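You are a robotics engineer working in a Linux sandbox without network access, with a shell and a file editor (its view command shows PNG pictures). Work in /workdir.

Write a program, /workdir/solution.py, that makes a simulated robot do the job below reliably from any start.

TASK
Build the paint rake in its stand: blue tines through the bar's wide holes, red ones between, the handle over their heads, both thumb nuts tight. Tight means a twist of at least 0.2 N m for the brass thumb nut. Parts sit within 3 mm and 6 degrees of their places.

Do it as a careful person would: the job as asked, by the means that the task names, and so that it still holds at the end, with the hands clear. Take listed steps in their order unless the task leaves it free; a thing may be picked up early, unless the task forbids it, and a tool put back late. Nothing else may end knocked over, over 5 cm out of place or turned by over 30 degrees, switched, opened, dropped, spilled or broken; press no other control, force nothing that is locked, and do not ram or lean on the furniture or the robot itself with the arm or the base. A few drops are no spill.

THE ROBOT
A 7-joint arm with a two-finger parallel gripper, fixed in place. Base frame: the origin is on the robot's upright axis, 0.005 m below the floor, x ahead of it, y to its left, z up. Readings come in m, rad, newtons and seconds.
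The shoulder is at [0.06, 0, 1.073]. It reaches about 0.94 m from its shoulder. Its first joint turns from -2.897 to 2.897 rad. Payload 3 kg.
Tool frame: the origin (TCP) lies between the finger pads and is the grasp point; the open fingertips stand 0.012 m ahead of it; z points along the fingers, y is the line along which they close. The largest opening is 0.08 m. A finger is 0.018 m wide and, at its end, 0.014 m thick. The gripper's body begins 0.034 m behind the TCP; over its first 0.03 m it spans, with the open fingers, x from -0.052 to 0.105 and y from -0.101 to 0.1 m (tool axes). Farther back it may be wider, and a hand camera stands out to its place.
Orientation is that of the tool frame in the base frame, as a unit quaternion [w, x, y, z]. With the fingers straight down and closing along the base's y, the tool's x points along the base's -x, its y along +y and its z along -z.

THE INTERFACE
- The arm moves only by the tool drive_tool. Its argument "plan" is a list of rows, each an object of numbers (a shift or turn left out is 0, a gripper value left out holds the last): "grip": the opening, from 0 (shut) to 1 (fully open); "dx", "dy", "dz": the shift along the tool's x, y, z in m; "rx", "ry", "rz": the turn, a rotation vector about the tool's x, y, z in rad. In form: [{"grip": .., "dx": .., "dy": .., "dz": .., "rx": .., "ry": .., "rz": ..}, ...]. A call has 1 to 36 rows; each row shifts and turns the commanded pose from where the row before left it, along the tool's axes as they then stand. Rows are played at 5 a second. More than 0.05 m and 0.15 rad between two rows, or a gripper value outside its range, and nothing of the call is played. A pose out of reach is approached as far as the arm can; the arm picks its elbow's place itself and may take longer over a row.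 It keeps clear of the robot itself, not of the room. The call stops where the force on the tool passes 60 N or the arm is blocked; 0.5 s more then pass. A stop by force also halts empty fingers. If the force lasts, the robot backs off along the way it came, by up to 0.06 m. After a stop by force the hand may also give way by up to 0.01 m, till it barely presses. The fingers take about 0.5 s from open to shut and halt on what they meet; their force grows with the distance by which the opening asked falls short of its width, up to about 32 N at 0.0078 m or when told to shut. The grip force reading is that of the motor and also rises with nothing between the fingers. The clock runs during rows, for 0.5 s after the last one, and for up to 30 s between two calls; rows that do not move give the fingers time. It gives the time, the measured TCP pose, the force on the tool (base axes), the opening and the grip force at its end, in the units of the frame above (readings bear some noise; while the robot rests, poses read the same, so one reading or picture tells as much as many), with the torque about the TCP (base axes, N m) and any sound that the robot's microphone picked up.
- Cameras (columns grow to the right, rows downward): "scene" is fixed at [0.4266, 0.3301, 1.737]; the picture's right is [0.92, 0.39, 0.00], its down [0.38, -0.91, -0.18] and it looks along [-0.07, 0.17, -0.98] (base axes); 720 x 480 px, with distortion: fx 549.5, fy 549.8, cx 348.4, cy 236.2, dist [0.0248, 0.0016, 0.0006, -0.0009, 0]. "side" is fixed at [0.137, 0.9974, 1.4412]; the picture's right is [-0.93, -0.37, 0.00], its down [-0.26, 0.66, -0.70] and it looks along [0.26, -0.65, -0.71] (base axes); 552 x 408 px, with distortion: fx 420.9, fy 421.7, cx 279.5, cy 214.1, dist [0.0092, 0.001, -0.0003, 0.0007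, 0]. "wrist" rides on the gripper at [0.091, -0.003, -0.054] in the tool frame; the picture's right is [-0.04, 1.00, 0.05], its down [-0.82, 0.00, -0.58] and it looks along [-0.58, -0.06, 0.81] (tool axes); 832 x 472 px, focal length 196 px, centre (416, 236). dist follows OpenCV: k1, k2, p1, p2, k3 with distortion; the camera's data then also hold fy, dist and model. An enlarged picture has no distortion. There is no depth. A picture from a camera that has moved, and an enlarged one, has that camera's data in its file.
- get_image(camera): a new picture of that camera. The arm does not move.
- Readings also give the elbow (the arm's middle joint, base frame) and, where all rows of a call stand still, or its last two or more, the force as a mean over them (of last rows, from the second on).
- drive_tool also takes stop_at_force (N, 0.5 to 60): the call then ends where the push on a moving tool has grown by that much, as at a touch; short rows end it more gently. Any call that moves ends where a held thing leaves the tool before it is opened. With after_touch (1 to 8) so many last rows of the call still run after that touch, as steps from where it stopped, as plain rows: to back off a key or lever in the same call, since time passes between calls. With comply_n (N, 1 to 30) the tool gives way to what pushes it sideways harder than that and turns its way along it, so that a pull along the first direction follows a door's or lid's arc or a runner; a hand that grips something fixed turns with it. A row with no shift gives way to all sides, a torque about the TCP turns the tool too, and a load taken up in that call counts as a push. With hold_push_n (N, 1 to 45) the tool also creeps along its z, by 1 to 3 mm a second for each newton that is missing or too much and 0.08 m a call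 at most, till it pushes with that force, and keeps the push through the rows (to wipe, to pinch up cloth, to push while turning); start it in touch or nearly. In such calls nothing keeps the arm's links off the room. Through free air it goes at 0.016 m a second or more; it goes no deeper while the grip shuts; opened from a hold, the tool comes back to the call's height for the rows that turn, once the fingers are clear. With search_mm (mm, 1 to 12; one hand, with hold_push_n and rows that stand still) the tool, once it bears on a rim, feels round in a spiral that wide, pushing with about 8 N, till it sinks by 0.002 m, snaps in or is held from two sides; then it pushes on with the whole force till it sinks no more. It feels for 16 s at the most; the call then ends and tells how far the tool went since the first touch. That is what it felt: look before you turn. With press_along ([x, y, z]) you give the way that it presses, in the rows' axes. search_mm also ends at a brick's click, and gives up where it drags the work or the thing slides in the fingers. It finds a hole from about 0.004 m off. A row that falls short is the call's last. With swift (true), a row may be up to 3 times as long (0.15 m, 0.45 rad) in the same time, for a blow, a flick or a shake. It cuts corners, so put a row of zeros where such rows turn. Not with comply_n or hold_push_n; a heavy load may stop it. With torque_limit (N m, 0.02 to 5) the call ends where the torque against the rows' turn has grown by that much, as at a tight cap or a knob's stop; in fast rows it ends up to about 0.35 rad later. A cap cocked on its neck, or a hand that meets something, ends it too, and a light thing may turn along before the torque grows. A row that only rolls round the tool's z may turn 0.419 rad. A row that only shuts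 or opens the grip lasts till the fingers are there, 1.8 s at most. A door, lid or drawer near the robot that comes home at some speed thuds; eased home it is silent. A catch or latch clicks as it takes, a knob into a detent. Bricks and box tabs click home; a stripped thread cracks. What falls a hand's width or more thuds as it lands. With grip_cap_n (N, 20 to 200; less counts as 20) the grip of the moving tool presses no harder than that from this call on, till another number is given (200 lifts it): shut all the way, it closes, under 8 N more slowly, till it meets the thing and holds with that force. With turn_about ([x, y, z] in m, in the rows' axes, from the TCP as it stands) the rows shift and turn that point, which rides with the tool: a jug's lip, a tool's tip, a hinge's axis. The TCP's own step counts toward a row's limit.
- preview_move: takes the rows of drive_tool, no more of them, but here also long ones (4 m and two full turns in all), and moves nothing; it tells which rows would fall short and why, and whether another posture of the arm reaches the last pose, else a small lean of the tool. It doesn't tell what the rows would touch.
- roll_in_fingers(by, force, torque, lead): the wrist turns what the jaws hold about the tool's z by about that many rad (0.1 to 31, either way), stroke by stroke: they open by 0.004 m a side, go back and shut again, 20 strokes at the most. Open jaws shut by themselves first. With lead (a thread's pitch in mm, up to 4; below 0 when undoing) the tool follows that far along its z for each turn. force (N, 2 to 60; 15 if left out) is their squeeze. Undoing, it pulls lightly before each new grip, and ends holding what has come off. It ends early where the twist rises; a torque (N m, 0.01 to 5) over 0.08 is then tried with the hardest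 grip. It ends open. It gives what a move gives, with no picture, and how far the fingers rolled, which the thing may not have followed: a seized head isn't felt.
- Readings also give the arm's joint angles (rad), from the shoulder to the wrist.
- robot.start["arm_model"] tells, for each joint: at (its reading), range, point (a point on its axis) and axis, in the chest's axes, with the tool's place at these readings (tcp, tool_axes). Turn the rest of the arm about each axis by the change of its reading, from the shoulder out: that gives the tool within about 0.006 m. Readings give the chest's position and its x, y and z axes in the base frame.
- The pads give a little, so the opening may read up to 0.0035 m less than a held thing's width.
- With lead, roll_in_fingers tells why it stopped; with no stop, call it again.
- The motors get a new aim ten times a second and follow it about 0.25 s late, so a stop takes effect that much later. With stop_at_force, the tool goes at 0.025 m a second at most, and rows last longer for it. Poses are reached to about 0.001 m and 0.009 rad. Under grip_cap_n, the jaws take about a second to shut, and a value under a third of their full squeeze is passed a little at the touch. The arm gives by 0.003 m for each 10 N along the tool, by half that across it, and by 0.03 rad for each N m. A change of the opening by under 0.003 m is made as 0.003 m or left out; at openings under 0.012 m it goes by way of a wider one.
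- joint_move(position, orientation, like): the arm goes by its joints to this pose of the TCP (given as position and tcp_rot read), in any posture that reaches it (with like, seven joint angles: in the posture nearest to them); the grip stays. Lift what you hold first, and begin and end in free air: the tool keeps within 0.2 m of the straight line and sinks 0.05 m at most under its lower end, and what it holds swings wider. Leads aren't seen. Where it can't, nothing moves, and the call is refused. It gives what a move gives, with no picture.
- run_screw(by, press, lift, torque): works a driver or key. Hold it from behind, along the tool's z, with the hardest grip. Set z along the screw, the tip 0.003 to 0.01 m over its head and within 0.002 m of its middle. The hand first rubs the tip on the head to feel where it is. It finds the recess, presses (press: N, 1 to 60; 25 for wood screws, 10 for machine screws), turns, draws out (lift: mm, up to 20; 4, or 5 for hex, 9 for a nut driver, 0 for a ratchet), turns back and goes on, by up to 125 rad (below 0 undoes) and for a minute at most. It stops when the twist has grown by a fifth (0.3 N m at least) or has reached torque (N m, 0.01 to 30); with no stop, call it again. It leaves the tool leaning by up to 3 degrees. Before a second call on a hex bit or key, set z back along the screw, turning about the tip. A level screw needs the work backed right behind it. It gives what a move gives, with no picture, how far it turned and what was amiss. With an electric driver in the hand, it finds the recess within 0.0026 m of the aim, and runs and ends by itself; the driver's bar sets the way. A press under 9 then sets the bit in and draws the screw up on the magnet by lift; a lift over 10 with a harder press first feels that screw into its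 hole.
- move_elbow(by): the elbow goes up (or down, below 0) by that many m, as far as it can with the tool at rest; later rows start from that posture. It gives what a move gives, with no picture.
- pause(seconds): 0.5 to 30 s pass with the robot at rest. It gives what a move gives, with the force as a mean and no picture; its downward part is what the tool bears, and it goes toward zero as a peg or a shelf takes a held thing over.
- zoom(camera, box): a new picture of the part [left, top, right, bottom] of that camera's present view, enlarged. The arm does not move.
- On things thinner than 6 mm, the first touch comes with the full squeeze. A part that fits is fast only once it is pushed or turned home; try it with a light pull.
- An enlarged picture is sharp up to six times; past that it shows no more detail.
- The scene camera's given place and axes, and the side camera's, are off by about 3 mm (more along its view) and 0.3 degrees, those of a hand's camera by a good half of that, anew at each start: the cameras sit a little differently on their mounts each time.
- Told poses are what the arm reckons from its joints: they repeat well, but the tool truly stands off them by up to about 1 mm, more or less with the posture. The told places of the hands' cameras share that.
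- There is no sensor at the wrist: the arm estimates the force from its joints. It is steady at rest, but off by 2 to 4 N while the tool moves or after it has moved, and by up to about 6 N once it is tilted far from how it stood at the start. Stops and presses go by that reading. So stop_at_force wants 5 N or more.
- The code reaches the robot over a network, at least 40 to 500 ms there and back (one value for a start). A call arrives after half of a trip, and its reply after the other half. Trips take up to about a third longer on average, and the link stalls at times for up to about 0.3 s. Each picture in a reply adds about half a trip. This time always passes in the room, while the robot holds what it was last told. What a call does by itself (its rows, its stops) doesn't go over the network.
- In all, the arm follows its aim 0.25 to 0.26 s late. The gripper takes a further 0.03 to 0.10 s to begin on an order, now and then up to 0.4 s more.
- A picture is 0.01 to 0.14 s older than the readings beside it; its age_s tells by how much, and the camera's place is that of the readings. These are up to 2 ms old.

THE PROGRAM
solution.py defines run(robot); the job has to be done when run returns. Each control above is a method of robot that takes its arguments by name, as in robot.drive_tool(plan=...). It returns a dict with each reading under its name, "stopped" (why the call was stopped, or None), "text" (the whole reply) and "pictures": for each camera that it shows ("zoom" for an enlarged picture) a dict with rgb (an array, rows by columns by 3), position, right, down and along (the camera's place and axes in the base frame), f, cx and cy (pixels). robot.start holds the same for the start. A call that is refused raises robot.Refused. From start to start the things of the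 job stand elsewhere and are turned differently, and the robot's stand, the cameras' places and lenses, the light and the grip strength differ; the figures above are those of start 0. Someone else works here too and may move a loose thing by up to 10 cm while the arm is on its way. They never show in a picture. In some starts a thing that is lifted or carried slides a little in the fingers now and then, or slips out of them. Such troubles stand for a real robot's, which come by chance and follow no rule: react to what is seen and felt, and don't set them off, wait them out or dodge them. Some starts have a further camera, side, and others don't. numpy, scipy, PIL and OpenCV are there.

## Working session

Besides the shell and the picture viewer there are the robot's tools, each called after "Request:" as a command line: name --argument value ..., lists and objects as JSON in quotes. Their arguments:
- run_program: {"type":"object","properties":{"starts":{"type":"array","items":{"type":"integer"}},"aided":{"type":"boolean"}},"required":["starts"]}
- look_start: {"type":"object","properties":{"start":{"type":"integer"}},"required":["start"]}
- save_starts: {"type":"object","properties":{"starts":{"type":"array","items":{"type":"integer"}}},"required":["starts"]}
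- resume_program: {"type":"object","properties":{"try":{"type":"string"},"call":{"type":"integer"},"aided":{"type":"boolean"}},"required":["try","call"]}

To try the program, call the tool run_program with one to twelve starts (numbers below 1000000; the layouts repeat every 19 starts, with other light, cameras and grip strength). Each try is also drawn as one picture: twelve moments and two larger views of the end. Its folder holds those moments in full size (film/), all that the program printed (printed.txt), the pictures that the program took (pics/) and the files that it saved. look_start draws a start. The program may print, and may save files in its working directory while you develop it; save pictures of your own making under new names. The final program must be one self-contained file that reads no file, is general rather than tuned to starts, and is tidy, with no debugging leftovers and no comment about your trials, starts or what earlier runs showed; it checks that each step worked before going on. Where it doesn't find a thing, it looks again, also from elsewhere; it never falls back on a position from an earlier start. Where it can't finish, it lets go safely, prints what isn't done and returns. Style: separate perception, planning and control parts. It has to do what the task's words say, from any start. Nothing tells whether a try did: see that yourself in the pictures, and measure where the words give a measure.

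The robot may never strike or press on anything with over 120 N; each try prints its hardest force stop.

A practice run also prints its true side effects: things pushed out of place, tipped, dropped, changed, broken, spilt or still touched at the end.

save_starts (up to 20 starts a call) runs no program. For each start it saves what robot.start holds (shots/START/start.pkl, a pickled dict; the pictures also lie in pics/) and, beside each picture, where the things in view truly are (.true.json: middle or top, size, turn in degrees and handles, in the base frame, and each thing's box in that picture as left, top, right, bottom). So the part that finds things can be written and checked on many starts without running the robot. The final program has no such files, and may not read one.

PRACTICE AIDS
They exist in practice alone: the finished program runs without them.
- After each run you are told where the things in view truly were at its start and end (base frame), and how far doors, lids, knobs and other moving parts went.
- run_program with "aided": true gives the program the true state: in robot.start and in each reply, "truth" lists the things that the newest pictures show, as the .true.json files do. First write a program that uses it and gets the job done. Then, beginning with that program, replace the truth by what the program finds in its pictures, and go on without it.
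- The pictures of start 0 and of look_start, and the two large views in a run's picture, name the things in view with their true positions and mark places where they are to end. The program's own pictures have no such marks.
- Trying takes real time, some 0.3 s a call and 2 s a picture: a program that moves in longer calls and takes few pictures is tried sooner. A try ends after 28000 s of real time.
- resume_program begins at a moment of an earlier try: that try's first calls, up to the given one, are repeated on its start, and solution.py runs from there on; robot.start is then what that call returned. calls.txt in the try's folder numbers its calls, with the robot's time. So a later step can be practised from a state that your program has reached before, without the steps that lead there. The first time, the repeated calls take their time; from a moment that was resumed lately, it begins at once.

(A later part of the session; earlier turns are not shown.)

```bash
cd /workdir && cat src/30_fit.py src/40_detect.py
```

```text
# =============================================================================
# Perception: pictures, and fitting models to their edges
# =============================================================================

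# Brightness and two colour differences, the latter stressed: shadows have little colour.
EDGE_COLOURS = np.array([[0.4, 0.4, 0.2], [0.8, -0.8, 0], [0.35, 0.35, -0.7]], np.float32)


@dataclass(frozen=True)
class View:
    """A picture without distortion, its camera, and the hand as it stood."""
    rgb: np.ndarray
    camera: Pose
    focal: float
    centre: np.ndarray
    hand: Part

    def project(self, points):
        local = self.camera.inverse()(points)
        return self.centre + self.focal * local[..., :2] / np.maximum(local[..., 2:], 1.0)

    def rays(self, pixels):
        flat = (np.asarray(pixels, float) - self.centre) / self.focal
        return unit(np.concatenate([flat, np.ones_like(flat[..., :1])], -1) @ self.camera.R.T)

    def on_level(self, pixels, z):
        rays = self.rays(pixels)
        return self.camera.p + rays * (z - self.camera.p[2]) / np.minimum(rays[..., 2:], -0.02)

    def pixel_size(self, points):
        return np.maximum(self.camera.inverse()(points)[..., 2], 1.0) / self.focal

    def frames(self, points, margin=3):
        pixels = self.project(points)
        return ((pixels > margin) & (pixels < np.array(self.rgb.shape[1::-1]) - 1 - margin)).all(-1)

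    def sample(self, pixels):
        """Colours at a two-dimensional array of pixel positions."""
        pixels = pixels.astype(np.float32)
        return cv2.remap(self.rgb, pixels[..., 0], pixels[..., 1], cv2.INTER_LINEAR,
                         borderMode=cv2.BORDER_REPLICATE)

    def colours(self, points):
        return self.sample(self.project(points)[None])[0]

    def corrected(self, mount_error):
        return replace(self, camera=self.camera.nudged(mount_error))


def make_view(picture, hand):
    rgb, focal = picture["rgb"].astype(np.float32), picture["f"]
    centre = np.array([picture["cx"], picture["cy"]]) - 0.5
    if picture.get("dist") is not None:
        lens = np.array([[focal, 0, centre[0]], [0, picture.get("fy", focal), centre[1]], [0, 0, 1]])
        ideal = np.array([[focal, 0, centre[0]], [0, focal, centre[1]], [0, 0, 1]])
        rgb = cv2.undistort(rgb, lens, np.array(picture["dist"], float), None, ideal)
    axes = np.column_stack([picture["right"], picture["down"], picture["along"]])
    camera = Pose(Rotation.from_matrix(axes).as_matrix(), 1000 * np.array(picture["position"]))
    return View(rgb, camera, focal, centre, hand)


class EdgeMatch:
    """For each visible point of a part's outline, the likeliest edge within `reach` of it."""

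    def __init__(self, view, part, reach, others=()):
        eye = view.camera.p
        outlines = [solid.outline(part.local(eye)) for solid in part.shape]
        solids = np.concatenate([np.full(len(o[0]), i) for i, o in enumerate(outlines)])
        points, tangents = (np.vstack(column) for column in zip(*outlines))
        weights = np.array([solid.weight for solid in part.shape])[solids]
        world = part.at(points)
        seen = view.frames(world) & (weights > 0)
        for thing in (part, view.hand, *others):
            seen &= ~thing.hides(world, eye)
        self.view, self.points, self.solids = view, points[seen], solids[seen]
        self.tangents = tangents[seen]
        self.weights, world = weights[seen], world[seen]
        pixels = view.project(world)
        along = unit(view.project(part.at(self.points + 0.1 * tangents[seen])) - pixels)
        self.normals = along[:, ::-1] * [1, -1]
        self.targets, self.strength = pixels, np.zeros(len(pixels))
        self.pixel = view.pixel_size(world)
        self.reach = np.clip(reach / self.pixel, 2.0, 60.0)
        if len(pixels):
            self._search(pixels, along)

    def _search(self, pixels, along):
        half = int(np.ceil(self.reach.max())) + 3
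        steps = np.arange(-half, half + 1.0)
        line = pixels[:, None] + steps[None, :, None] * self.normals[:, None]
        profile = np.mean([self.view.sample(line + side * along[:, None]) for side in (-1, 0, 1)], 0)
        slope = np.linalg.norm(gaussian_filter1d(profile @ EDGE_COLOURS.T, 1.0, 1, order=1), axis=2)
        peaks = (slope >= np.roll(slope, 1, 1)) & (slope > np.roll(slope, -1, 1))
        distance = np.abs(steps) / self.reach[:, None]
        merit = np.sqrt(slope) * np.exp(-distance ** 2) * (peaks & (distance <= 1))
        rows, best = np.arange(len(pixels)), np.clip(merit.argmax(1), 1, 2 * half - 1)
        before, peak, after = (slope[rows, best + k] for k in (-1, 0, 1))
        fraction = np.clip(0.5 * (after - before) / np.maximum(2 * peak - before - after, 1e-6), -1, 1)
        self.targets = pixels + (steps[best] + fraction)[:, None] * self.normals
        self.strength = np.clip((peak - 1.0) / 2.0, 0, 1) * (merit[rows, best] > 0)

    def misses(self, part, view=None):
        """Signed distances in pixels from the outline to the edges found."""
        pixels = (view or self.view).project(part.at(self.points))
        return ((pixels - self.targets) * self.normals).sum(1)

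    def hits(self, part):
        return self.strength * (np.abs(self.misses(part)) < np.maximum(0.8, 0.45 / self.pixel))


def robust_solve(misses, matches, freedom, start):
    """Parameters that make misses(parameters) small; `freedom` is their likely size."""
    weights = np.concatenate([m.weights * m.strength for m in matches])
    tolerance = np.concatenate([m.reach for m in matches]) / 3
    free = np.flatnonzero(freedom)
    values = start.copy()
    for _ in range(2):
        errors = misses(values)
        slopes = np.column_stack([(misses(values + 1e-3 * freedom * np.eye(len(values))[i]) - errors) / 1e-3
                                  for i in free])
        step = np.zeros(len(free))
        for widening in (3, 2, 1.5, 1, 1):
            trust = weights / (1 + ((errors + slopes @ step) / (widening * tolerance)) ** 2) ** 2
            weighted = slopes.T * trust / tolerance ** 2
            step = -np.linalg.solve(weighted @ slopes + np.eye(len(free)),
                                    weighted @ errors + values[free] / freedom[free])
        values[free] += step * freedom[free]
    return values


def freedom(x=0, y=0, z=0, roll=0, pitch=0, yaw=0, width=0, height=0):
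    return np.array([x, y, z, roll, pitch, yaw, width, height], float)


def fit(views, guess, free, reach, others=()):
    """The part moved, within its freedom, so that its outline lies on the views' edges."""
    step = np.zeros(8)
    for distance in np.geomspace(reach, 0.8, 2 + int(2 * np.log2(reach / 0.8))):
        matches = [EdgeMatch(view, guess.nudged(step), distance, others) for view in views]
        if sum(len(m.points) for m in matches) < 10:
            return replace(guess, support=0.0)
        step = robust_solve(lambda s: np.concatenate([m.misses(guess.nudged(s)) for m in matches]),
                            matches, free, step)
    part = guess.nudged(step)
    return replace(part, support=sum(m.hits(part) @ m.weights for m in matches)
                   / sum(m.weights.sum() for m in matches))


def calibrate(sightings):
    """The error of the hand camera's mount, and the bar, from (view, bar) pairs."""
    guess = sightings[0][1]
    free = np.concatenate([freedom(20, 20, 20, yaw=0.1, width=0.1, height=0.1), [3] * 3, [0.005] * 3])
    values = np.zeros(14)
    matches = [EdgeMatch(view, bar, 1.0) for view, bar in sightings]

    def misses(v):
        return np.concatenate([m.misses(guess.nudged(v[:8]), view.corrected(v[8:]))
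                               for m, (view, _) in zip(matches, sightings)])

    for slack in (0.02, 0.1, 0.4):
        values = robust_solve(lambda v: slack * misses(v), matches, free, values)
    for reach in (1.5, 1.0, 0.8):
        matches = [EdgeMatch(view.corrected(values[8:]), guess.nudged(values[:8]), reach)
                   for view, _ in sightings]
        values = robust_solve(misses, matches, free, values)
    bar = guess.nudged(values[:8])
    worst = min(np.average(m.hits(bar), weights=m.weights) for m in matches)
    return values[8:], replace(bar, support=worst)


# =============================================================================
# Perception: finding the parts
# =============================================================================

def warmth(rgb):
    return rgb[..., 0] - rgb[..., 2]


def brightness(rgb):
    return (rgb[..., 0] + rgb[..., 1]) / 2


def greyness(rgb):
    return rgb.min(-1) - 0.5 * np.ptp(rgb, axis=-1)


def redness(rgb):
    return 255 * (rgb[..., 0] - 2 * rgb[..., 1] + np.minimum(rgb[..., 1], rgb[..., 2])) / (rgb[..., 0] + 25)


def blueness(rgb):
    return 255 * (rgb[..., 2] - rgb[..., 0]) / (rgb[..., 2] + 25)


def saturation(rgb):
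    return np.ptp(rgb, axis=-1) / (rgb.max(-1) + 5)


def yellowness(rgb):
    """The hue of a warm colour: 0 is red and 1 is yellow."""
    return (rgb[..., 1] - rgb[..., 2]) / np.maximum(warmth(rgb), 1)


CHANNELS = {"bar": (warmth, brightness), "handle": (warmth, redness), "stand": (greyness,),
            "block": (warmth, brightness), "nut": (warmth, brightness)}
FACE_LEVELS = {"bar": (BAR_TOP,), "handle": (PLATE_TOP,), "stand": (FOOT_TOP, STAND_TOP),
               "block": (BLOCK_TOP,), "nut": (NUT_TOP,)}
LEAST_SUPPORT = {"bar": 0.6, "handle": 0.6, "stand": 0.42, "block": 0.55, "nut": 0.55}


def blobs(view, channel):
    """Outlines of the patches that stand out in a colour channel, at a ladder of thresholds."""
    image = cv2.GaussianBlur(channel(view.rgb), (0, 0), 0.8)
    for level in np.concatenate([np.geomspace(12, 80, 12), np.arange(92, 250, 12)]):
        mask = cv2.morphologyEx((image > level).astype(np.uint8), cv2.MORPH_OPEN, np.ones((3, 3)))
        for contour in cv2.findContours(mask, cv2.RETR_LIST, cv2.CHAIN_APPROX_SIMPLE)[0]:
            if -cv2.contourArea(contour, oriented=True) > 20:
                yield contour[:, 0].astype(float)


def footprint(view, pixels, z):
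    """Centre, yaw and sides of the rectangle round an outline cast on a level, and its fill."""
    points = view.on_level(pixels, z)[:, :2].astype(np.float32)
    centre, sides, degrees = cv2.minAreaRect(points)
    yaw = np.radians(degrees + (90 if sides[1] > sides[0] else 0))
    fill = cv2.contourArea(points) / max(sides[0] * sides[1], 1)
    return np.array([*centre, z]), yaw, np.array([max(sides), min(sides)]) + 1e-3, fill


def patch_guesses(view, kind, table, scale, slack):
    """Upright poses at which the model would cover a patch of the picture, the best first."""
    found = []
    for channel in CHANNELS[kind]:
        for outline in blobs(view, channel):
            centre, yaw, sides, fill = footprint(view, outline, table)
            part = Part(SHAPES[kind], upright(centre, yaw), scale)
            size = np.ptp(part.local(part.corners())[:, 0]) * scale[0]
            if fill < 0.5 or not 0.6 < sides[0] / size < 2.6 or length(centre[:2]) > 1100:
                continue
            for _ in range(3):
                middle, _, expected, _ = footprint(view, view.project(part.rim()), table)
                growth = np.clip(part.scale[0] / scale[0] * sides[0] / expected[0], 1 - slack, 1 + slack)
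                part = Part(part.shape, part.pose.shifted(0.85 * (centre - middle)), scale * growth)
            misfit = np.abs(np.log(sides / expected)) @ [1, 0.4]
            if misfit < (0.5 if kind in ("nut", "block") else 0.25):
                found.append((misfit, len(found), part))
    return distinct([part for _, _, part in sorted(found)], 4)[:60 if kind == "nut" else 10]


def distinct(parts, apart):
    kept = []
    for part in parts:
        if all(length(part.pose.p - other.pose.p) > apart for other in kept):
            kept.append(part)
    return kept


def edge_directions(view, points):
    """The edges of a view on a level grid, as complex numbers of twice their angle."""
    pixels = view.project(points)
    image = cv2.GaussianBlur(np.sqrt(view.sample(pixels) + 8) @ EDGE_COLOURS.T, (0, 0), 1.0)
    slope = (cv2.Sobel(image, -1, 1, 0) + 1j * cv2.Sobel(image, -1, 0, 1)) / 8
    doubled = (slope ** 2).sum(-1)
    return -doubled / (np.abs(doubled) + 0.03) * view.frames(points, 6)


def edge_guesses(view, kind, around, scale, cell=2.0, cells=384):
    """Upright poses near a point of the table at which the model's level edges meet the view's."""
    points, tangents = (np.vstack(column) for column in
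                        zip(*(solid.outline(1000 * X) for solid in SHAPES[kind])))
    steps = (np.arange(cells) - cells // 2) * cell
    grid = np.stack(np.meshgrid(steps, steps, [0]), -1)[:, :, 0] + around
    levels = [(fft2(edge_directions(view, grid + Z * z * scale[2])),
               (points[:, 2] == z) & (tangents[:, 2] == 0)) for z in FACE_LEVELS[kind]]
    best, best_yaw = np.zeros((2, cells, cells), np.float32)
    for yaw in np.radians(np.arange(0, 1 if kind == "nut" else 180, 2)):
        spectrum = 0
        for directions, chosen in levels:
            spots = np.round(points[chosen] * scale @ turn(Z * yaw).T / cell).astype(int)
            template = np.zeros((cells, cells), np.complex64)
            template[spots[:, 1], spots[:, 0]] = (tangents[chosen] @ [1, 1j, 0] * np.exp(1j * yaw)) ** 2
            spectrum = spectrum + directions * fft2(template).conj()
        votes = ifft2(spectrum).real
        best_yaw[votes > best] = yaw
        best = np.maximum(best, votes)
    peaks = np.argwhere((best == cv2.dilate(best, np.ones((9, 9)))) & (best > 0))
    peaks = sorted(map(tuple, peaks), key=lambda peak: -best[peak])[:10]
    return [Part(SHAPES[kind], upright(grid[peak], best_yaw[peak]), scale) for peak in peaks]


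def face_colour(view, part, points):
    """Median colour of the visible ones among some points of a part, or None."""
    world = part.at(points)
    seen = view.frames(world) & ~view.hand.hides(world, view.camera.p) & ~part.hides(world, view.camera.p)
    return np.median(view.colours(world[seen]), 0) if seen.any() else None


def is_hole(view, part, x, z, ring):
    """Whether a spot on a level face is much darker than the ring round it."""
    inside = face_colour(view, part, circle(np.array([x, 0, z]), 0.8)[0])
    around = face_colour(view, part, circle(np.array([x, 0, z]), ring)[0])
    return inside is not None and around is not None and inside[0] < 0.72 * around[0]


def has_colours_of(kind, view, part):
    if kind == "bar":
        return sum(is_hole(view, part, x, BAR_TOP, 8) for x in HOLE_XS) >= 4
    if kind == "handle":
        colour = face_colour(view, part, [(x, 0, PLATE_TOP) for x in (-85, -70, 70, 85)])
        return (colour is not None and saturation(colour) > 0.25 and yellowness(colour) < 0.55
                and any(is_hole(view, part, x, PLATE_TOP, 8) for x in STUD_XS)
                and not any(is_hole(view, part, x, BAR_TOP, 8) for x in (-70, 70)))
    if kind == "stand":
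        colour = face_colour(view, part, [(x, 0, FOOT_TOP) for x in range(-80, 81, 20)])
        return colour is not None and saturation(colour) < 0.33 and colour.max() > 60
    if kind == "block":
        colour = face_colour(view, part, [(x, 0, BLOCK_TOP) for x in (-50, -20, 0, 20, 50)])
        return colour is not None and saturation(colour) > 0.15 and 0.25 < yellowness(colour) < 1
    colour = face_colour(view, part, circle(Z * NUT_TOP, 8)[0])
    return (colour is not None and is_hole(view, part, 0, NUT_TOP, 8)
            and (colour.max() > 235 or saturation(colour) > 0.4 and 0.35 < yellowness(colour) < 1.1))


def confirmed(view, kind, guesses, slack=0.0):
    """The guesses that fit the view in outline and colour, the most convincing first."""
    free = freedom(15, 15, yaw=0 if kind == "nut" else 0.15, width=slack)
    parts = [fit([view], guess, free, 4 if kind == "nut" else 6) for guess in guesses]
    parts = [part for part in parts
             if part.support > LEAST_SUPPORT[kind] and has_colours_of(kind, view, part)]
    return distinct(sorted(parts, key=lambda part: -part.support), 18)


def detect(view, kind, around, scale):
    """Upright parts of a kind on the table, within some 400 mm of a point on it."""
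    guesses = patch_guesses(view, kind, around[2], scale, 0.0) + edge_guesses(view, kind, around, scale)
    return confirmed(view, kind, [guess for guess in guesses if length(guess.pose.p - around) < 550])
```

```bash
cd /workdir && cat src/45_measure.py src/50_planning.py src/60_control.py src/70_job.py
```

```text
def triangulate(first, second):
    """The bar at its true height and size, from two (view, bar) pairs that assumed a height."""
    eyes = [view.camera.p for view, _ in (first, second)]
    rays = [bar.at(Z * BAR_TOP) - view.camera.p for view, bar in (first, second)]
    sizes = [240 * bar.scale[0] for _, bar in (first, second)]
    system = np.vstack([np.column_stack([rays[0], -rays[1]]), [sizes[0], -sizes[1]]])
    gap = np.append(eyes[1] - eyes[0], 0)
    factors = np.linalg.lstsq(system, gap, rcond=None)[0]
    if length(system @ factors - gap) > 20:
        return None
    return rescaled(*second, second[1].scale * factors[1])


def rescaled(view, part, scale):
    """The part at another size, moved along the line of sight so that it looks the same."""
    place = view.camera.p + (part.pose.p - view.camera.p) * scale[0] / part.scale[0]
    return replace(part, pose=Pose(part.pose.R, place), scale=scale)


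def head_colour(view, head):
    """'red' or 'blue' if a tine's head fills this place, else None."""
    points = head.at([(x, y, z) for x in (-3, 0, 3) for y in (-3, 0, 3) for z in (3, 6, 9)])
    seen = view.frames(points) & ~view.hand.hides(points, view.camera.p)
    if not seen.any():
        return None
    colours = view.colours(points[seen])
    if np.mean(blueness(colours) > 25) > 0.6:
        return "blue"
    if np.mean((redness(colours) > 70) & (yellowness(colours) < 0.2)) > 0.6:
        return "red"
    return None


def seated_tine(view, holder, seat):
    """A tine's head as it would sit on a hole of the block or the bar, and the colour there."""
    head = Part(SHAPES["head"], Pose(holder.pose.R, holder.at(seat)), holder.scale)
    return head, head_colour(view, head)


# =============================================================================
# Planning
# =============================================================================

SHOULDER = np.array([60.0, 0.0, 1073.0])
WRIST_BACK, WRIST_ASIDE = 207, 88       # from the TCP to the centre of the wrist
EASY_REACH, FULL_REACH = 700, 716       # from the shoulder to the centre of the wrist
ROLL_MIDDLE, ROLL_RANGE = 0.785, 2.5    # of the last joint, counted from the arm's bearing
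FINGERTIP = 12
FINGERS_DOWN = np.diag([-1.0, 1.0, -1.0])
PALM = Box((-52, 45), (-101, 101), (-400, -34))
CAMERA = Box((45, 105), (-32, 32), (-400, -34))


def bearing(point):
    return float(np.arctan2(point[1] - SHOULDER[1], point[0] - SHOULDER[0]))


def heading(yaw):
    return np.array([np.cos(yaw), np.sin(yaw), 0.0])


def tool_at(position, facing, pitch=0.0, roll=0.0):
    """Fingers down and the camera looking towards `facing`; then leant about the tool's y and x."""
    return Pose(turn(Z * facing) @ FINGERS_DOWN @ turn(Y * pitch) @ turn(X * roll),
                np.array(position, float))


def wrist_roll(position, facing):
    """How far the last joint is from the middle of its range."""
    return wrap(facing - bearing(position) - ROLL_MIDDLE)


def facing_and_lean(tool):
    """The tool's yaw, unwrapped as the last joint demands, and the turn that leans it."""
    axis = np.cross(-Z, tool.R[:, 2])
    lean = unit(axis) * np.arctan2(length(axis), -tool.R[2, 2])
    facing = Pose(turn(-lean) @ tool.R @ FINGERS_DOWN).yaw
    return bearing(tool.p) + ROLL_MIDDLE + wrist_roll(tool.p, facing), lean


def facing_along(part):
    """That direction along a part which leaves the last joint more room."""
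    return min((part.pose.yaw, part.pose.yaw + np.pi), key=lambda yaw: abs(wrist_roll(part.pose.p, yaw)))


def facing_across(part):
    return bearing(part.pose.p) + wrap(part.pose.yaw + np.pi / 2 - bearing(part.pose.p), np.pi)


def turned_towards(part, yaw):
    """A part that is the same from both ends, with its x axis nearest to a yaw."""
    flipped = abs(wrap(part.pose.yaw - yaw)) > np.pi / 2
    return part.placed(part.pose @ Pose(turn(Z * np.pi * flipped)))


def stretch(tool):
    """How far the wrist's centre is from the shoulder."""
    axis = tool.R[:, 2]
    inwards = SHOULDER - tool.p + WRIST_BACK * axis
    return length(inwards - WRIST_ASIDE * unit(inwards - (inwards @ axis) * axis))


def within_reach(tool):
    """The pose, drawn towards the robot as far as the arm needs."""
    while stretch(tool) > EASY_REACH:
        tool = tool.shifted(-5 * heading(bearing(tool.p)))
    return tool


def path(start, end, stride):
    """Poses from one pose to another, at most `stride` and a small turn apart."""
    (facing0, lean0), (facing1, lean1) = facing_and_lean(start), facing_and_lean(end)
    swing = abs(facing1 - facing0) + length(lean1 - lean0)
    count = int(max(length(end.p - start.p) / stride, swing / 0.14)) + 1
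    return [Pose(turn(lean0 + t * (lean1 - lean0)) @ tool_at(end.p, facing0 + t * (facing1 - facing0)).R,
                 start.p + t * (end.p - start.p)) for t in np.arange(1, count + 1) / count]


def viewpoint(target, facing, height, ahead=0.25):
    """The tool `height` above a point, which the camera sees `ahead` of straight down (a slope)."""
    return within_reach(tool_at(target + Z * height + heading(facing) * (90 - ahead * (height + 54)), facing))


def calibration_poses(bar):
    """Shifted, leant and turned views of the bar, which between them fix the camera's mount."""
    top, facing = bar.at(Z * BAR_TOP), facing_across(bar)
    middle = viewpoint(top, facing, 150)
    poses = [viewpoint(top, facing - 1.2, 150, 0.55)] if wrist_roll(top, facing) > 1.2 - ROLL_RANGE else []
    poses += [middle.nudged(step) for step in (
        (0, -110, 0, 0, 0, 0), (0, -55, 0, -0.35, 0, 0), (0, 55, 0, 0.35, 0, 0), (0, 110, 0, 0, 0, 0))]
    return poses + [viewpoint(top, facing + angle, 150, 0.55) for angle in (1.2, 2.4)]


def distance_to(box, points):
    """Distances from points to a box, below zero inside it."""
    beyond = np.maximum(box.low - points, points - box.high)
    return np.linalg.norm(np.maximum(beyond, 0), axis=1) + np.minimum(beyond.max(1), 0)


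def clearance(tool, opening, obstacles):
    """The least distance from the hand to some points."""
    half = opening / 2
    boxes = (PALM, CAMERA, Box((-9, 9), (-half - 14, half + 14), (-34, FINGERTIP)),
             Box((-11, 11), (-half - 30, half + 30), (-34, -12)))
    points = tool.inverse()(obstacles)
    return min(distance_to(box, points).min(initial=1000) for box in boxes)


def best_grasp(options, opening, obstacles):
    """Of (tool pose, drawback) pairs, the pose that is best for room, reach and drawback."""
    def cost(option):
        tool, drawback = option
        room = clearance(tool, opening, obstacles)
        roll = abs(wrist_roll(tool.p, facing_and_lean(tool)[0]))
        return (drawback + 30 * max(4 - room, 0) + 0.5 * max(25 - room, 0)
                + 5 * max(stretch(tool) - EASY_REACH, 0) + 200 * max(stretch(tool) - FULL_REACH, 0)
                + 10000 * max(roll - ROLL_RANGE, 0))

    return min(options, key=cost)[0]


def lengthwise_grasps(part, height, offsets):
    """Grasps across a long part, `offsets` ahead of its middle; the first offset is the best."""
    return [(tool_at(part.pose.p + Z * height + heading(facing) * offset, facing),
             0.1 * abs(offset - offsets[0]) + 2 * abs(wrist_roll(part.pose.p, facing)))
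            for facing in (part.pose.yaw, part.pose.yaw + np.pi) for offset in offsets]


def round_grasps(point, facing):
    """Upright grasps of a round part from all sides; `facing` is the best."""
    return [(tool_at(point, yaw), 2 * abs(wrist_roll(point, yaw) - wrist_roll(point, facing)))
            for yaw in facing + np.radians(np.arange(0, 360, 10))]


# =============================================================================
# Control: the robot
# =============================================================================

class Failure(Exception):
    """A step could not be done."""


class Robot:
    """The robot's controls in millimetres and absolute poses."""

    def __init__(self, api):
        self.api = api
        self.reply = api.pause(seconds=0.5)
        self.aim = self.pose
        self.grip = self.opening
        self.mount_error = np.zeros(6)
        self.lens = make_view(api.get_image(camera="wrist")["pictures"]["wrist"], self.hand)
        self.mount = self.pose.inverse() @ self.lens.camera

    @property
    def pose(self):
        w, *xyz = self.reply["tcp_rot"]
        return Pose(Rotation.from_quat([*xyz, w]).as_matrix(), 1000 * np.array(self.reply["position"]))

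    @property
    def opening(self):
        return 1000 * self.reply["opening"]

    @property
    def hand(self):
        return hand_model(self.pose, self.opening)

    def look_from_above(self):
        return make_view(self.api.get_image(camera="scene")["pictures"]["scene"], self.hand)

    def look(self, points=None, margin=12):
        """A picture of the hand camera, enlarged to hold the points with a margin in pixels."""
        size = np.array(self.lens.rgb.shape[1::-1])
        share, middle = 1.0, size / 2
        if points is not None:
            pixels = np.clip(replace(self.lens, camera=self.pose @ self.mount).project(points), 0, size)
            share = max(*(np.ptp(pixels, axis=0) + 2 * margin) / size, 1 / 6)
            middle = (pixels.min(0) + pixels.max(0)) / 2
        if share > 0.9:
            picture = self.api.get_image(camera="wrist")["pictures"]["wrist"]
        else:
            corner = np.clip(middle - share * size / 2, 0, size * (1 - share))
            box = [int(value) for value in (*corner, *(corner + share * size))]
            picture = self.api.zoom(camera="wrist", box=box)["pictures"]["zoom"]
        view = make_view(picture, self.hand)
        hand = hand_model(view.camera @ self.mount.inverse(), self.opening)
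        return replace(view, hand=hand).corrected(self.mount_error)

    def play(self, poses, **options):
        """Drives through the poses.  Tells whether the way was free."""
        for first in range(0, len(poses), 36):
            rows = []
            for pose in poses[first:first + 36]:
                step = self.aim.inverse() @ pose
                numbers = np.round([*step.p / 1000, *turn_vector(step.R), self.grip / 80], 7)
                rows.append(dict(zip(("dx", "dy", "dz", "rx", "ry", "rz", "grip"), numbers.tolist())))
                self.aim = pose
            self.reply = self.api.drive_tool(plan=rows, **options)
            if self.reply["stopped"] or length(self.pose.p - self.aim.p) > 6:
                self.aim = self.pose
                return False
        return True

    def move(self, *goals, opening=None, stride=40):
        """Moves through free air and learns a little of how the arm stands off its aim."""
        self.grip = min(self.grip if opening is None else opening, 80)
        legs = [pose for start, end in zip((self.aim, *goals), goals) for pose in path(start, end, stride)]
        free = self.play(legs + [goals[-1]])
        error = self.aim.inverse() @ self.pose
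        trace('   moved', error.p, turn_vector(error.R) * 1000)
        self.aim = self.aim.nudged(0.4 * np.concatenate([error.p, turn_vector(error.R)]))
        return free

    def travel(self, goal, height, opening=None):
        """Goes up to at least `height`, across, and to the goal."""
        level = max(height, min(self.aim.p[2], goal.p[2]))
        corners = [pose.at_height(level) for pose in (self.aim, goal) if pose.p[2] < level - 1]
        return self.move(*corners, goal, opening=opening)

    def feel(self, goal, stride=1.0, force=7):
        """Goes slowly to the goal, or until a touch.  Tells whether it got there."""
        return self.play(path(self.aim, goal, stride), stop_at_force=force)

    def rise(self, by, stride=20):
        return self.move(self.aim.shifted(Z * by), stride=stride)

    def set_jaws(self, opening):
        self.grip = opening
        self.play([self.aim])

    def roll(self, angle, lead, force, torque):
        self.reply = self.api.roll_in_fingers(by=angle, lead=lead, force=force, torque=torque)
        self.aim, self.grip = self.pose, self.opening
        return self.reply["text"]


# =============================================================================
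# Control: the job
# =============================================================================

LYING = freedom(5, 5, 2, yaw=0.05)
HELD = freedom(5, 0.5, 5, 0.01, 0.1, 0.01)


class Job:
    def __init__(self, robot):
        self.robot = robot
        self.parts = {}

    def survey(self):
        robot = self.robot
        table = robot.pose.p[2] - 300
        above = robot.look_from_above()
        first = confirmed(above, "bar", patch_guesses(above, "bar", table, np.ones(3), 0.35), 0.1)[0]
        robot.move(viewpoint(first.pose.p, facing_across(first), 300), opening=80)
        view = robot.look()
        second = confirmed(view, "bar", patch_guesses(view, "bar", table, np.ones(3), 0.35), 0.1)[0]
        bar = triangulate((above, first), (view, second))
        trace('bar', view, bar)
        sightings = []
        for pose in calibration_poses(bar):
            robot.move(pose)
            view = robot.look(bar.corners(), 25)
            found = confirmed(view, "bar", patch_guesses(view, "bar", bar.pose.p[2], bar.scale, 0.15) + [bar], 0.1)
            trace('sighting', view, *found)
            if found:
                bar = turned_towards(fit([view], found[0], freedom(3, 3, 3, 0.01, 0.01, 0.02, 0.02, 0.1), 3), bar.pose.yaw)
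                sightings.append((view, bar))
        robot.mount_error, bar = calibrate(sightings)
        trace('calibrated', robot.mount_error[:3], robot.mount_error[3:] * 1000, bar, bar.scale * 100)
        self.table, self.scale = bar.pose.p[2], bar.scale
        self.safe = self.table + 165
        self.parts["bar"] = bar
        for kind in ("stand", "handle", "block"):
            self.parts[kind] = detect(above, kind, bar.pose.p, self.scale)[0]
        self.nuts = detect(above, "nut", bar.pose.p, self.scale)[:2]
        trace('survey', above, *self.parts.values(), *self.nuts)

    def obstacles(self, *but):
        return np.vstack([part.at(solid.outline(1000 * X)[0]) for name, part in self.parts.items() if name not in but for solid in part.shape])

    def locate(self, kind, part, facing=None):
        robot = self.robot
        facing = facing_across(part) if facing is None else facing
        robot.travel(viewpoint(part.pose.p, facing, 165), self.safe, 80)
        view = robot.look(part.corners(), 30)
        found = detect(view, kind, part.pose.p, self.scale)
        if not found:
            view = robot.look()
            found = detect(view, kind, part.pose.p, self.scale)
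        part = fit([view], min(found, key=lambda p: length(p.pose.p - part.pose.p)), LYING, 2)
        trace('located', kind, view, part)
        return part

    def pick(self, part, grasp, opening, lift):
        robot = self.robot
        robot.travel(grasp.shifted(Z * 35), self.safe, opening)
        view = robot.look(part.corners())
        again = fit([view], part, LYING, 3)
        trace('before grasp', view, part, again)
        robot.feel(grasp, stride=4)
        robot.set_jaws(0)
        grip = robot.pose.inverse() @ part.pose
        robot.rise(lift)
        return grip

    def in_hand(self, view, kind, grip, free=HELD):
        part = fit([view], Part(SHAPES[kind], view.hand.pose @ grip, self.scale), free, 3)
        new = view.hand.pose.inverse() @ part.pose
        trace('in hand', kind, view, part, grip.p, new.p, turn_vector(new.R @ grip.R.T) * 1000)
        return part, new

    def settle(self, goal, grip, points, tolerance):
        robot = self.robot
        for _ in range(6):
            error = np.linalg.norm(((robot.pose @ grip)(points) - (goal @ grip)(points))[:, :2], axis=1).max()
            trace('settle', error)
            if error < tolerance:
                return
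            robot.move(goal.shifted(Z * 5), goal)

    def seat_bar(self):
        robot = self.robot
        stand = self.parts["stand"] = self.locate("stand", self.parts["stand"])
        bar = self.parts["bar"] = self.locate("bar", self.parts["bar"])
        grasp = best_grasp(lengthwise_grasps(bar, FINGERTIP + 2, [0, *range(-60, 61, 5)]), 46, self.obstacles()[self.obstacles()[:, 2] > self.table + 25])
        stand = turned_towards(stand, bar.pose.yaw)
        grip = self.pick(bar, grasp, 46, 90)
        seat = Pose(stand.pose.R, stand.at(Z * SEAT))
        robot.move((seat @ grip.inverse()).shifted(Z * 30))
        view = robot.look()
        held, grip = self.in_hand(view, "bar", grip)
        trace('stand again', view, stand, fit([view], stand, LYING, 2, [held]))
        goal = seat @ grip.inverse()
        robot.move(goal.shifted(Z * 14))
        self.settle(goal.shifted(Z * 14), grip, np.array([[-120, 0, 0], [120, 0, 0]]), 0.6)
        robot.feel(goal.shifted(-Z * 4))
        trace('bar down', robot.pose.p - goal.p)
        robot.set_jaws(46)
        robot.rise(60)
        view = robot.look()
        self.parts["bar"] = fit([view], bar.placed(seat), freedom(3, 3, 3, 0.05, 0.05, 0.05), 3)
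        trace('bar seated', view, self.parts["bar"], seat.inverse()(self.parts["bar"].pose.p))

    def set_tines(self):
        robot = self.robot
        facing = facing_along(self.parts["bar"])
        block = self.parts["block"] = self.locate("block", self.parts["block"], facing)
        view = robot.look(block.corners())
        stock = [seated_tine(view, block, (x, y, BLOCK_TOP)) for x in (-40, 0, 40) for y in (-22, 22)]
        trace('stock', view, *[s[0] for s in stock], [s[1] for s in stock])
        self.parts["bar"] = turned_towards(self.parts["bar"], facing)
        for x in HOLE_XS[::-1]:
            colour = "blue" if abs(x) == 70 else "red"
            head, _ = stock.pop([s[1] for s in stock].index(colour))
            grasp = best_grasp(round_grasps(head.pose.p + Z * (FINGERTIP + 1.5), facing), 24, self.obstacles("block"))
            robot.travel(grasp.shifted(Z * 25), self.table + 140, 24)
            view = robot.look(head.corners())
            found = fit([view], head, freedom(3, 3, 0.3), 3)
            trace('head', view, head, found)
            grasp = grasp.shifted(found.pose.p - head.pose.p)
            robot.feel(grasp, stride=4)
            robot.set_jaws(0)
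            grip = Pose(FINGERS_DOWN, Z * (robot.pose.p[2] - found.pose.p[2]))
            robot.rise(SHAFT * self.scale[2] + 8)
            bar = self.parts["bar"]
            hole = bar.at((x, 0, BAR_TOP))
            tip = -Z * SHAFT * self.scale[2]
            robot.travel(tool_at(hole + Z * (grip(tip)[2] + 8), facing), bar.at(Z * STUD_TOP)[2] + grip(tip)[2] + 10)
            view = robot.look(np.vstack([robot.pose([(0, 0, -8)]), bar.at([(x - 35, y, BAR_TOP) for y in (-20, 20)])]))
            held, seen = self.in_hand(view, colour, grip, freedom(1, 1, 1, 0.03, 0.03))
            trace('tip', seen(tip), grip(tip))
            bar = self.parts["bar"] = fit([view], bar, freedom(2, 2, 0.5, yaw=0.02), 2.5, [held])
            trace('hole', view, bar, bar.at((x, 0, BAR_TOP)) - hole)
            hole = bar.at((x, 0, BAR_TOP))
            goal = tool_at(hole + Z * (grip(tip)[2] + 2), facing)
            robot.move(goal)
            self.settle(goal, grip, tip[None], 0.4)
            if robot.feel(goal.shifted(-Z * 10)):
                robot.feel(goal.shifted(tip - Z * 1.5), stride=3)
            trace('tine down', robot.pose.p - goal.p - tip)
            robot.set_jaws(24)
            robot.rise(30)
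            view = robot.look(bar.at([(x + dx, y, z) for dx in (-30, 30) for y in (-20, 20) for z in (0, 30)]))
            trace('tine set', view, *seated_tine(view, bar, (x, 0, BAR_TOP)))

    def lay_handle(self):
        robot = self.robot
        bar = self.parts["bar"]
        heads = [Part(SHAPES["head"], Pose(bar.pose.R, bar.at((x, 0, BAR_TOP))), self.scale) for x in HOLE_XS]
        robot.travel(viewpoint(bar.pose.p, facing_across(bar), 100), self.table + 150, 80)
        view = robot.look(bar.corners())
        bar = self.parts["bar"] = fit([view], bar, LYING, 2, heads)
        trace('bar with tines', view, bar)
        handle = self.parts["handle"] = self.locate("handle", self.parts["handle"])
        grasp = best_grasp(lengthwise_grasps(handle, (GRIP_TOP - 10) * self.scale[2], [-25, -15, 0]), 36, self.obstacles("handle"))
        grip = self.pick(handle, grasp, 36, 103 * self.scale[2] + 15)
        bar = turned_towards(bar, handle.pose.yaw)
        seat = Pose(bar.pose.R, bar.at(Z * (BAR_TOP + HEAD_TOP)))
        free = 22 * self.scale[2]
        robot.move((seat @ grip.inverse()).shifted(Z * (free + 12) - 45 * heading(facing_across(bar))))
        view = robot.look()
        held, grip = self.in_hand(view, "handle", grip)
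        trace('bar again', view, bar, fit([view], bar, LYING, 2, [held, *heads]))
        goal = seat @ grip.inverse()
        robot.move(goal.shifted(Z * (free + 12)), goal.shifted(Z * (free + 3)))
        self.settle(goal.shifted(Z * (free + 3)), grip, np.array([[-100, 0, 0], [100, 0, 0]]), 0.4)
        self.in_hand(robot.look(), "handle", grip)
        robot.feel(goal.shifted(-Z * 4))
        trace('handle down', robot.pose.p - goal.p)
        robot.set_jaws(36)
        robot.rise(40)
        robot.travel(viewpoint(seat.p, facing_across(bar), 90), self.table + 150, 80)
        view = robot.look(handle.placed(seat).corners())
        self.parts["handle"] = fit([view], handle.placed(seat), freedom(3, 3, 3, 0.05, 0.05, 0.05), 3)
        trace('handle seated', view, self.parts["handle"], seat.inverse()(self.parts["handle"].pose.p))

    def screw_nuts(self):
        robot = self.robot
        for nut, x in zip(self.nuts, STUD_XS):
            nut = self.locate("nut", nut, bearing(nut.pose.p))
            bar = self.parts["bar"]
            facing = facing_across(bar)
            grasp = best_grasp(round_grasps(nut.pose.p + Z * (FINGERTIP + 2.5), facing), 42, self.obstacles())
            grip = self.pick(nut, grasp, 42, 150)
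            grip = Pose(FINGERS_DOWN, Z * grip.p[2])
            top = bar.at((x, 0, 48))
            robot.travel(tool_at(top + Z * (grip.p[2] + 25), facing), self.safe)
            view = robot.look(np.vstack([robot.pose([(0, 0, -8)]), bar.at([(x + dx, y, 30) for dx in (-20, 20) for y in (-20, 20)])]))
            held, seen = self.in_hand(view, "nut", grip, freedom(1, 1, 1, 0.01, 0.01))
            trace('stud', view, Part([Cylinder(x, 3, (34, STUD_TOP))], bar.pose, self.scale), self.parts["handle"])
            goal = tool_at(top + Z * (grip.p[2] + 3), facing)
            robot.move(goal)
            self.settle(goal, grip, np.zeros((1, 3)), 0.4)
            robot.feel(goal.shifted(-Z * 12))
            trace('nut down', robot.pose.p - goal.p + Z * 3)
            for _ in range(5):
                text = robot.roll(25, 1.0, 15, 0.3)
                trace('rolled', robot.pose.p - goal.p + Z * 3)
                trace('nut', robot.look(np.vstack([robot.pose([(0, 0, -8)]), bar.at([(x + dx, y, 30) for dx in (-20, 20) for y in (-20, 20)])])))
                if robot.pose.p[2] < goal.p[2] - 16:
                    break
            robot.rise(60)


def run(robot):
    job = Job(Robot(robot))
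    job.survey()
    job.seat_bar()
    job.set_tines()
    job.lay_handle()
    job.screw_nuts()
```

```bash
cd /workdir && cat dev/tracer.py dev/tools.py build.sh show.py mont.py; ls runs runs/008_start3 runs/008_start3/film
```

```text
# ---- development tracing (not part of the final program) ----
import pickle as _pickle, traceback as _tb, time as _time
np.set_printoptions(precision=2, suppress=True, linewidth=250)
_S = dict(log=None, pics=0, calls=0, rec=[], ids={})
_make_view = make_view
def make_view(picture, hand):
    v = _make_view(picture, hand); _S['ids'][id(v.rgb)] = picture.get('_n'); return v
def _kind(p):
    return next((k for k, s in SHAPES.items() if s is p.shape), 'part')
def _fmt(a):
    if isinstance(a, Part): return f"<{_kind(a)} {a.pose.p} yaw {np.degrees(a.pose.yaw):.2f} tilt {np.degrees(a.pose.tilt):.1f} sup {a.support:.2f}>"
    if isinstance(a, View): return f"[pic {_S['ids'].get(id(a.rgb))} rec {len(_S['rec'])}]"
    if isinstance(a, Pose): return f"<{a.p} {np.degrees(turn_vector(a.R))}>"
    if isinstance(a, (float, np.floating)): return f"{a:.2f}"
    return str(a)
def trace(*args):
    print(*map(_fmt, args), file=_S['log'], flush=True)
    v = next((a for a in args if isinstance(a, View)), None)
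    if v is not None:
        dots = []
        for p in args:
            if isinstance(p, Part):
                m = EdgeMatch(v, p, 0.8); dots.append(np.column_stack([v.project(p.at(m.points)), m.hits(p)]).astype(np.float32))
        _S['rec'].append(dict(tag=args[0], pic=_S['ids'].get(id(v.rgb)), cam=(v.camera.R, v.camera.p), hand=(v.hand.pose.R, v.hand.pose.p, 2 * (v.hand.shape[-2].low[1] + .5)),
            parts=[(_kind(p), p.pose.R, p.pose.p, p.scale) for p in args if isinstance(p, Part)], dots=dots))
class _Proxy:
    def __init__(s, api): s._a = api; s.start = api.start; s.Refused = api.Refused; s._last = set()
    def __getattr__(s, name):
        def call(**k):
            d = {a: b for a, b in k.items() if a != 'plan'}
            try: r = getattr(s._a, name)(**k)
            except s._a.Refused as e:
                trace('  # REFUSED', name, d, e); raise
            _S['calls'] += 1
            for p in r.get('pictures', {}).values(): p['_n'] = _S['pics']; _S['pics'] += 1
            if 'position' in r and not r.get('pictures'):
                known = ('clock', 'position', 'tcp_rot', 'wrist_force', 'moment', 'opening', 'grip_force', 'joint', 'elbow', 'chest', 'mean force')
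                extra = [l for l in r['text'].split('\n') if not l.startswith(known)]
                trace(f"  #{_S['calls']}", name[:5], len(k.get('plan', [])), d or '', 't', r['clock'], np.array(r['position']) * 1000, 'F', r['wrist_force'], 'Mz', r['moment'][2], 'open', r['opening'] * 1000, r['grip_force'], 'q', np.array(r['joint angles'])[[2, 3, 6]], *(['STOP', r['stopped']] if r['stopped'] else []), *extra)
            if r.get('truth'):
                now = {(t['name'], tuple(t['centre']), t['yaw'], t['tilt']) for t in r['truth'] if any(w in t['name'] for w in ('rake', 'tine', 'nut'))}
                if now - s._last: trace('  truth', *sorted(now - s._last))
                s._last |= now
            return r
        return call
_run = run
def run(robot):
    _S['log'] = open('log.txt', 'w'); t0 = _time.time()
    try: _run(_Proxy(robot))
    except Exception:
        trace('CRASH', _tb.format_exc()); print('CRASH', _tb.format_exc()[-300:])
    trace('END real', _time.time() - t0, 'pics', _S['pics'])
    _pickle.dump(_S['rec'], open('rec.pkl', 'wb'))
import glob,json,pickle,os,sys,time
exec(''.join(open(f).read() for f in sorted(glob.glob('/workdir/src/*.py'))))
sys.path.insert(0,'/workdir')
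from mont import mont
np.set_printoptions(precision=2,suppress=True,linewidth=200)
def truth(s):
    seen={}
    for f in glob.glob(f'/workdir/shots/{s}/pics/*.true.json'):
        for th in json.load(open(f))['things']: seen[(th['name'],tuple(th['centre']))]=th
    return list(seen.values())
def true_scale(T):
    t=[q for q in T if 'rake stand' in q['name']][0]
    b=[q for q in T if 'rake bar' in q['name']][0]
    s=(t['size'][0]+b['size'][0])/.502;return np.array([s,s,(t['size'][2]+b['size'][2])/.112])
def true_parts(T,kind):
    sc=true_scale(T);name={'bar':'rake bar','stand':'rake stand','handle':'rake handle','nut':'thumb nut','block':'tine block','head':' tine'}[kind]
    out=[]
    for t in T:
        if t['name'].endswith(name):
            p=np.array(t['centre'])*1000;p[2]=t['foot_top_z'][0]*1000+(44*sc[2] if kind=='head' else 0)
            out.append(Part(SHAPES[kind],upright(p,np.radians(t['yaw'])),sc))
    return out
def tool_of(r):
    q=r['tcp_rot'];return Pose(Rotation.from_quat([q[1],q[2],q[3],q[0]]).as_matrix(),np.array(r['position'])*1000)
def draw(view,parts,reach=0.8,others=(),k=1):
    im=cv2.resize(np.clip(view.rgb,0,255).astype(np.uint8)[...,::-1],None,fx=k,fy=k,interpolation=cv2.INTER_CUBIC).copy()
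    for part in parts:
        m=EdgeMatch(view,part,reach,others)
        for u,h in zip(view.project(part.at(m.points)),m.hits(part)):
            cv2.circle(im,tuple(np.round(((u+.5)*k-.5)*16).astype(int)),16,(0,255,0) if h>.5 else (255,0,255),-1,cv2.LINE_AA,4)
    return im
def trace(*a): pass
class Run:
    def __init__(s,d):
        s.d=glob.glob(f'/workdir/runs/{d}')[0];s.rec=pickle.load(open(s.d+'/rec.pkl','rb'))
        s.files=[f for f in sorted(glob.glob(s.d+'/pics/*.png'),key=lambda f:int(os.path.basename(f).split('_')[0])) if not os.path.basename(f).startswith('000')]
    def view(s,i):
        r=s.rec[i];f=s.files[r['pic']];p=json.load(open(f[:-3]+'json'));p['rgb']=cv2.imread(f)[...,::-1]
        return replace(make_view(p,hand_model(Pose(*r['hand'][:2]),r['hand'][2])),camera=Pose(*r['cam']))
    def parts(s,i): return [Part(SHAPES.get(k),Pose(R,p),sc) for k,R,p,sc in s.rec[i]['parts']]
    def image(s,i):
        im=np.clip(s.view(i).rgb,0,255).astype(np.uint8)[...,::-1].copy()
        for d in s.rec[i]['dots']:
            for u in d: cv2.circle(im,tuple(np.round(u[:2]*16).astype(int)),14,(0,255,0) if u[2]>.5 else (255,0,255),-1,cv2.LINE_AA,4)
        cv2.putText(im,f"{i} {s.rec[i]['tag']}",(5,25),0,.8,(0,255,255),2);return im
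#!/bin/bash
# build.sh dev [extra files] | final
cd /workdir
if [ "$1" = final ]; then cat src/*.py | grep -vE '^\s*trace\(' > solution.py
else shift; cat src/*.py "$@" dev/tracer.py > solution.py; fi
python3 -c "import ast;ast.parse(open('/workdir/solution.py').read())"
exec(open('/workdir/dev/tools.py').read())
ims=[]
for a in sys.argv[1:]:
    if '_' in a: R=Run(a.replace('_','_start'))
    elif a.lstrip('-').isdigit(): ims.append(R.image(int(a)%len(R.rec)))
    else: ims+=[R.image(i) for i,r in enumerate(R.rec) if r['tag']==a]
n=len(ims);mont(ims,'/workdir/v/m1.png',1 if n==1 else 2 if n<=4 else 3,832 if n<=2 else 700 if n<=4 else 560)
import sys,cv2,numpy as np
def mont(files,out,cols,w):
    ims=[cv2.imread(f) if isinstance(f,str) else f for f in files]
    ims=[cv2.resize(i,(w,int(i.shape[0]*w/i.shape[1])),interpolation=cv2.INTER_AREA if i.shape[1]>w else cv2.INTER_CUBIC) for i in ims]
    h=max(i.shape[0] for i in ims)
    rows=(len(ims)+cols-1)//cols
    M=np.zeros((rows*h,cols*w,3),np.uint8)
    for k,i in enumerate(ims):
        M[(k//cols)*h:(k//cols)*h+i.shape[0],(k%cols)*w:(k%cols+1)*w]=i
    cv2.imwrite(out,M)
if __name__=='__main__':
    mont(sys.argv[4:],sys.argv[1],int(sys.argv[2]),int(sys.argv[3]))
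runs:
002_start0
003_start1
003_start3
004_start3
005_start1
005_start3
008_start3

runs/008_start3:
calls.txt
film
film.png
log.txt
pics
printed.txt
rec.pkl
solution.py

runs/008_start3/film:
00_0s.png
01_14s.png
02_39s.png
03_57s.png
04_75s.png
05_93s.png
06_120s.png
07_144s.png
08_170s.png
09_205s.png
10_399s.png
11_452s.png
```

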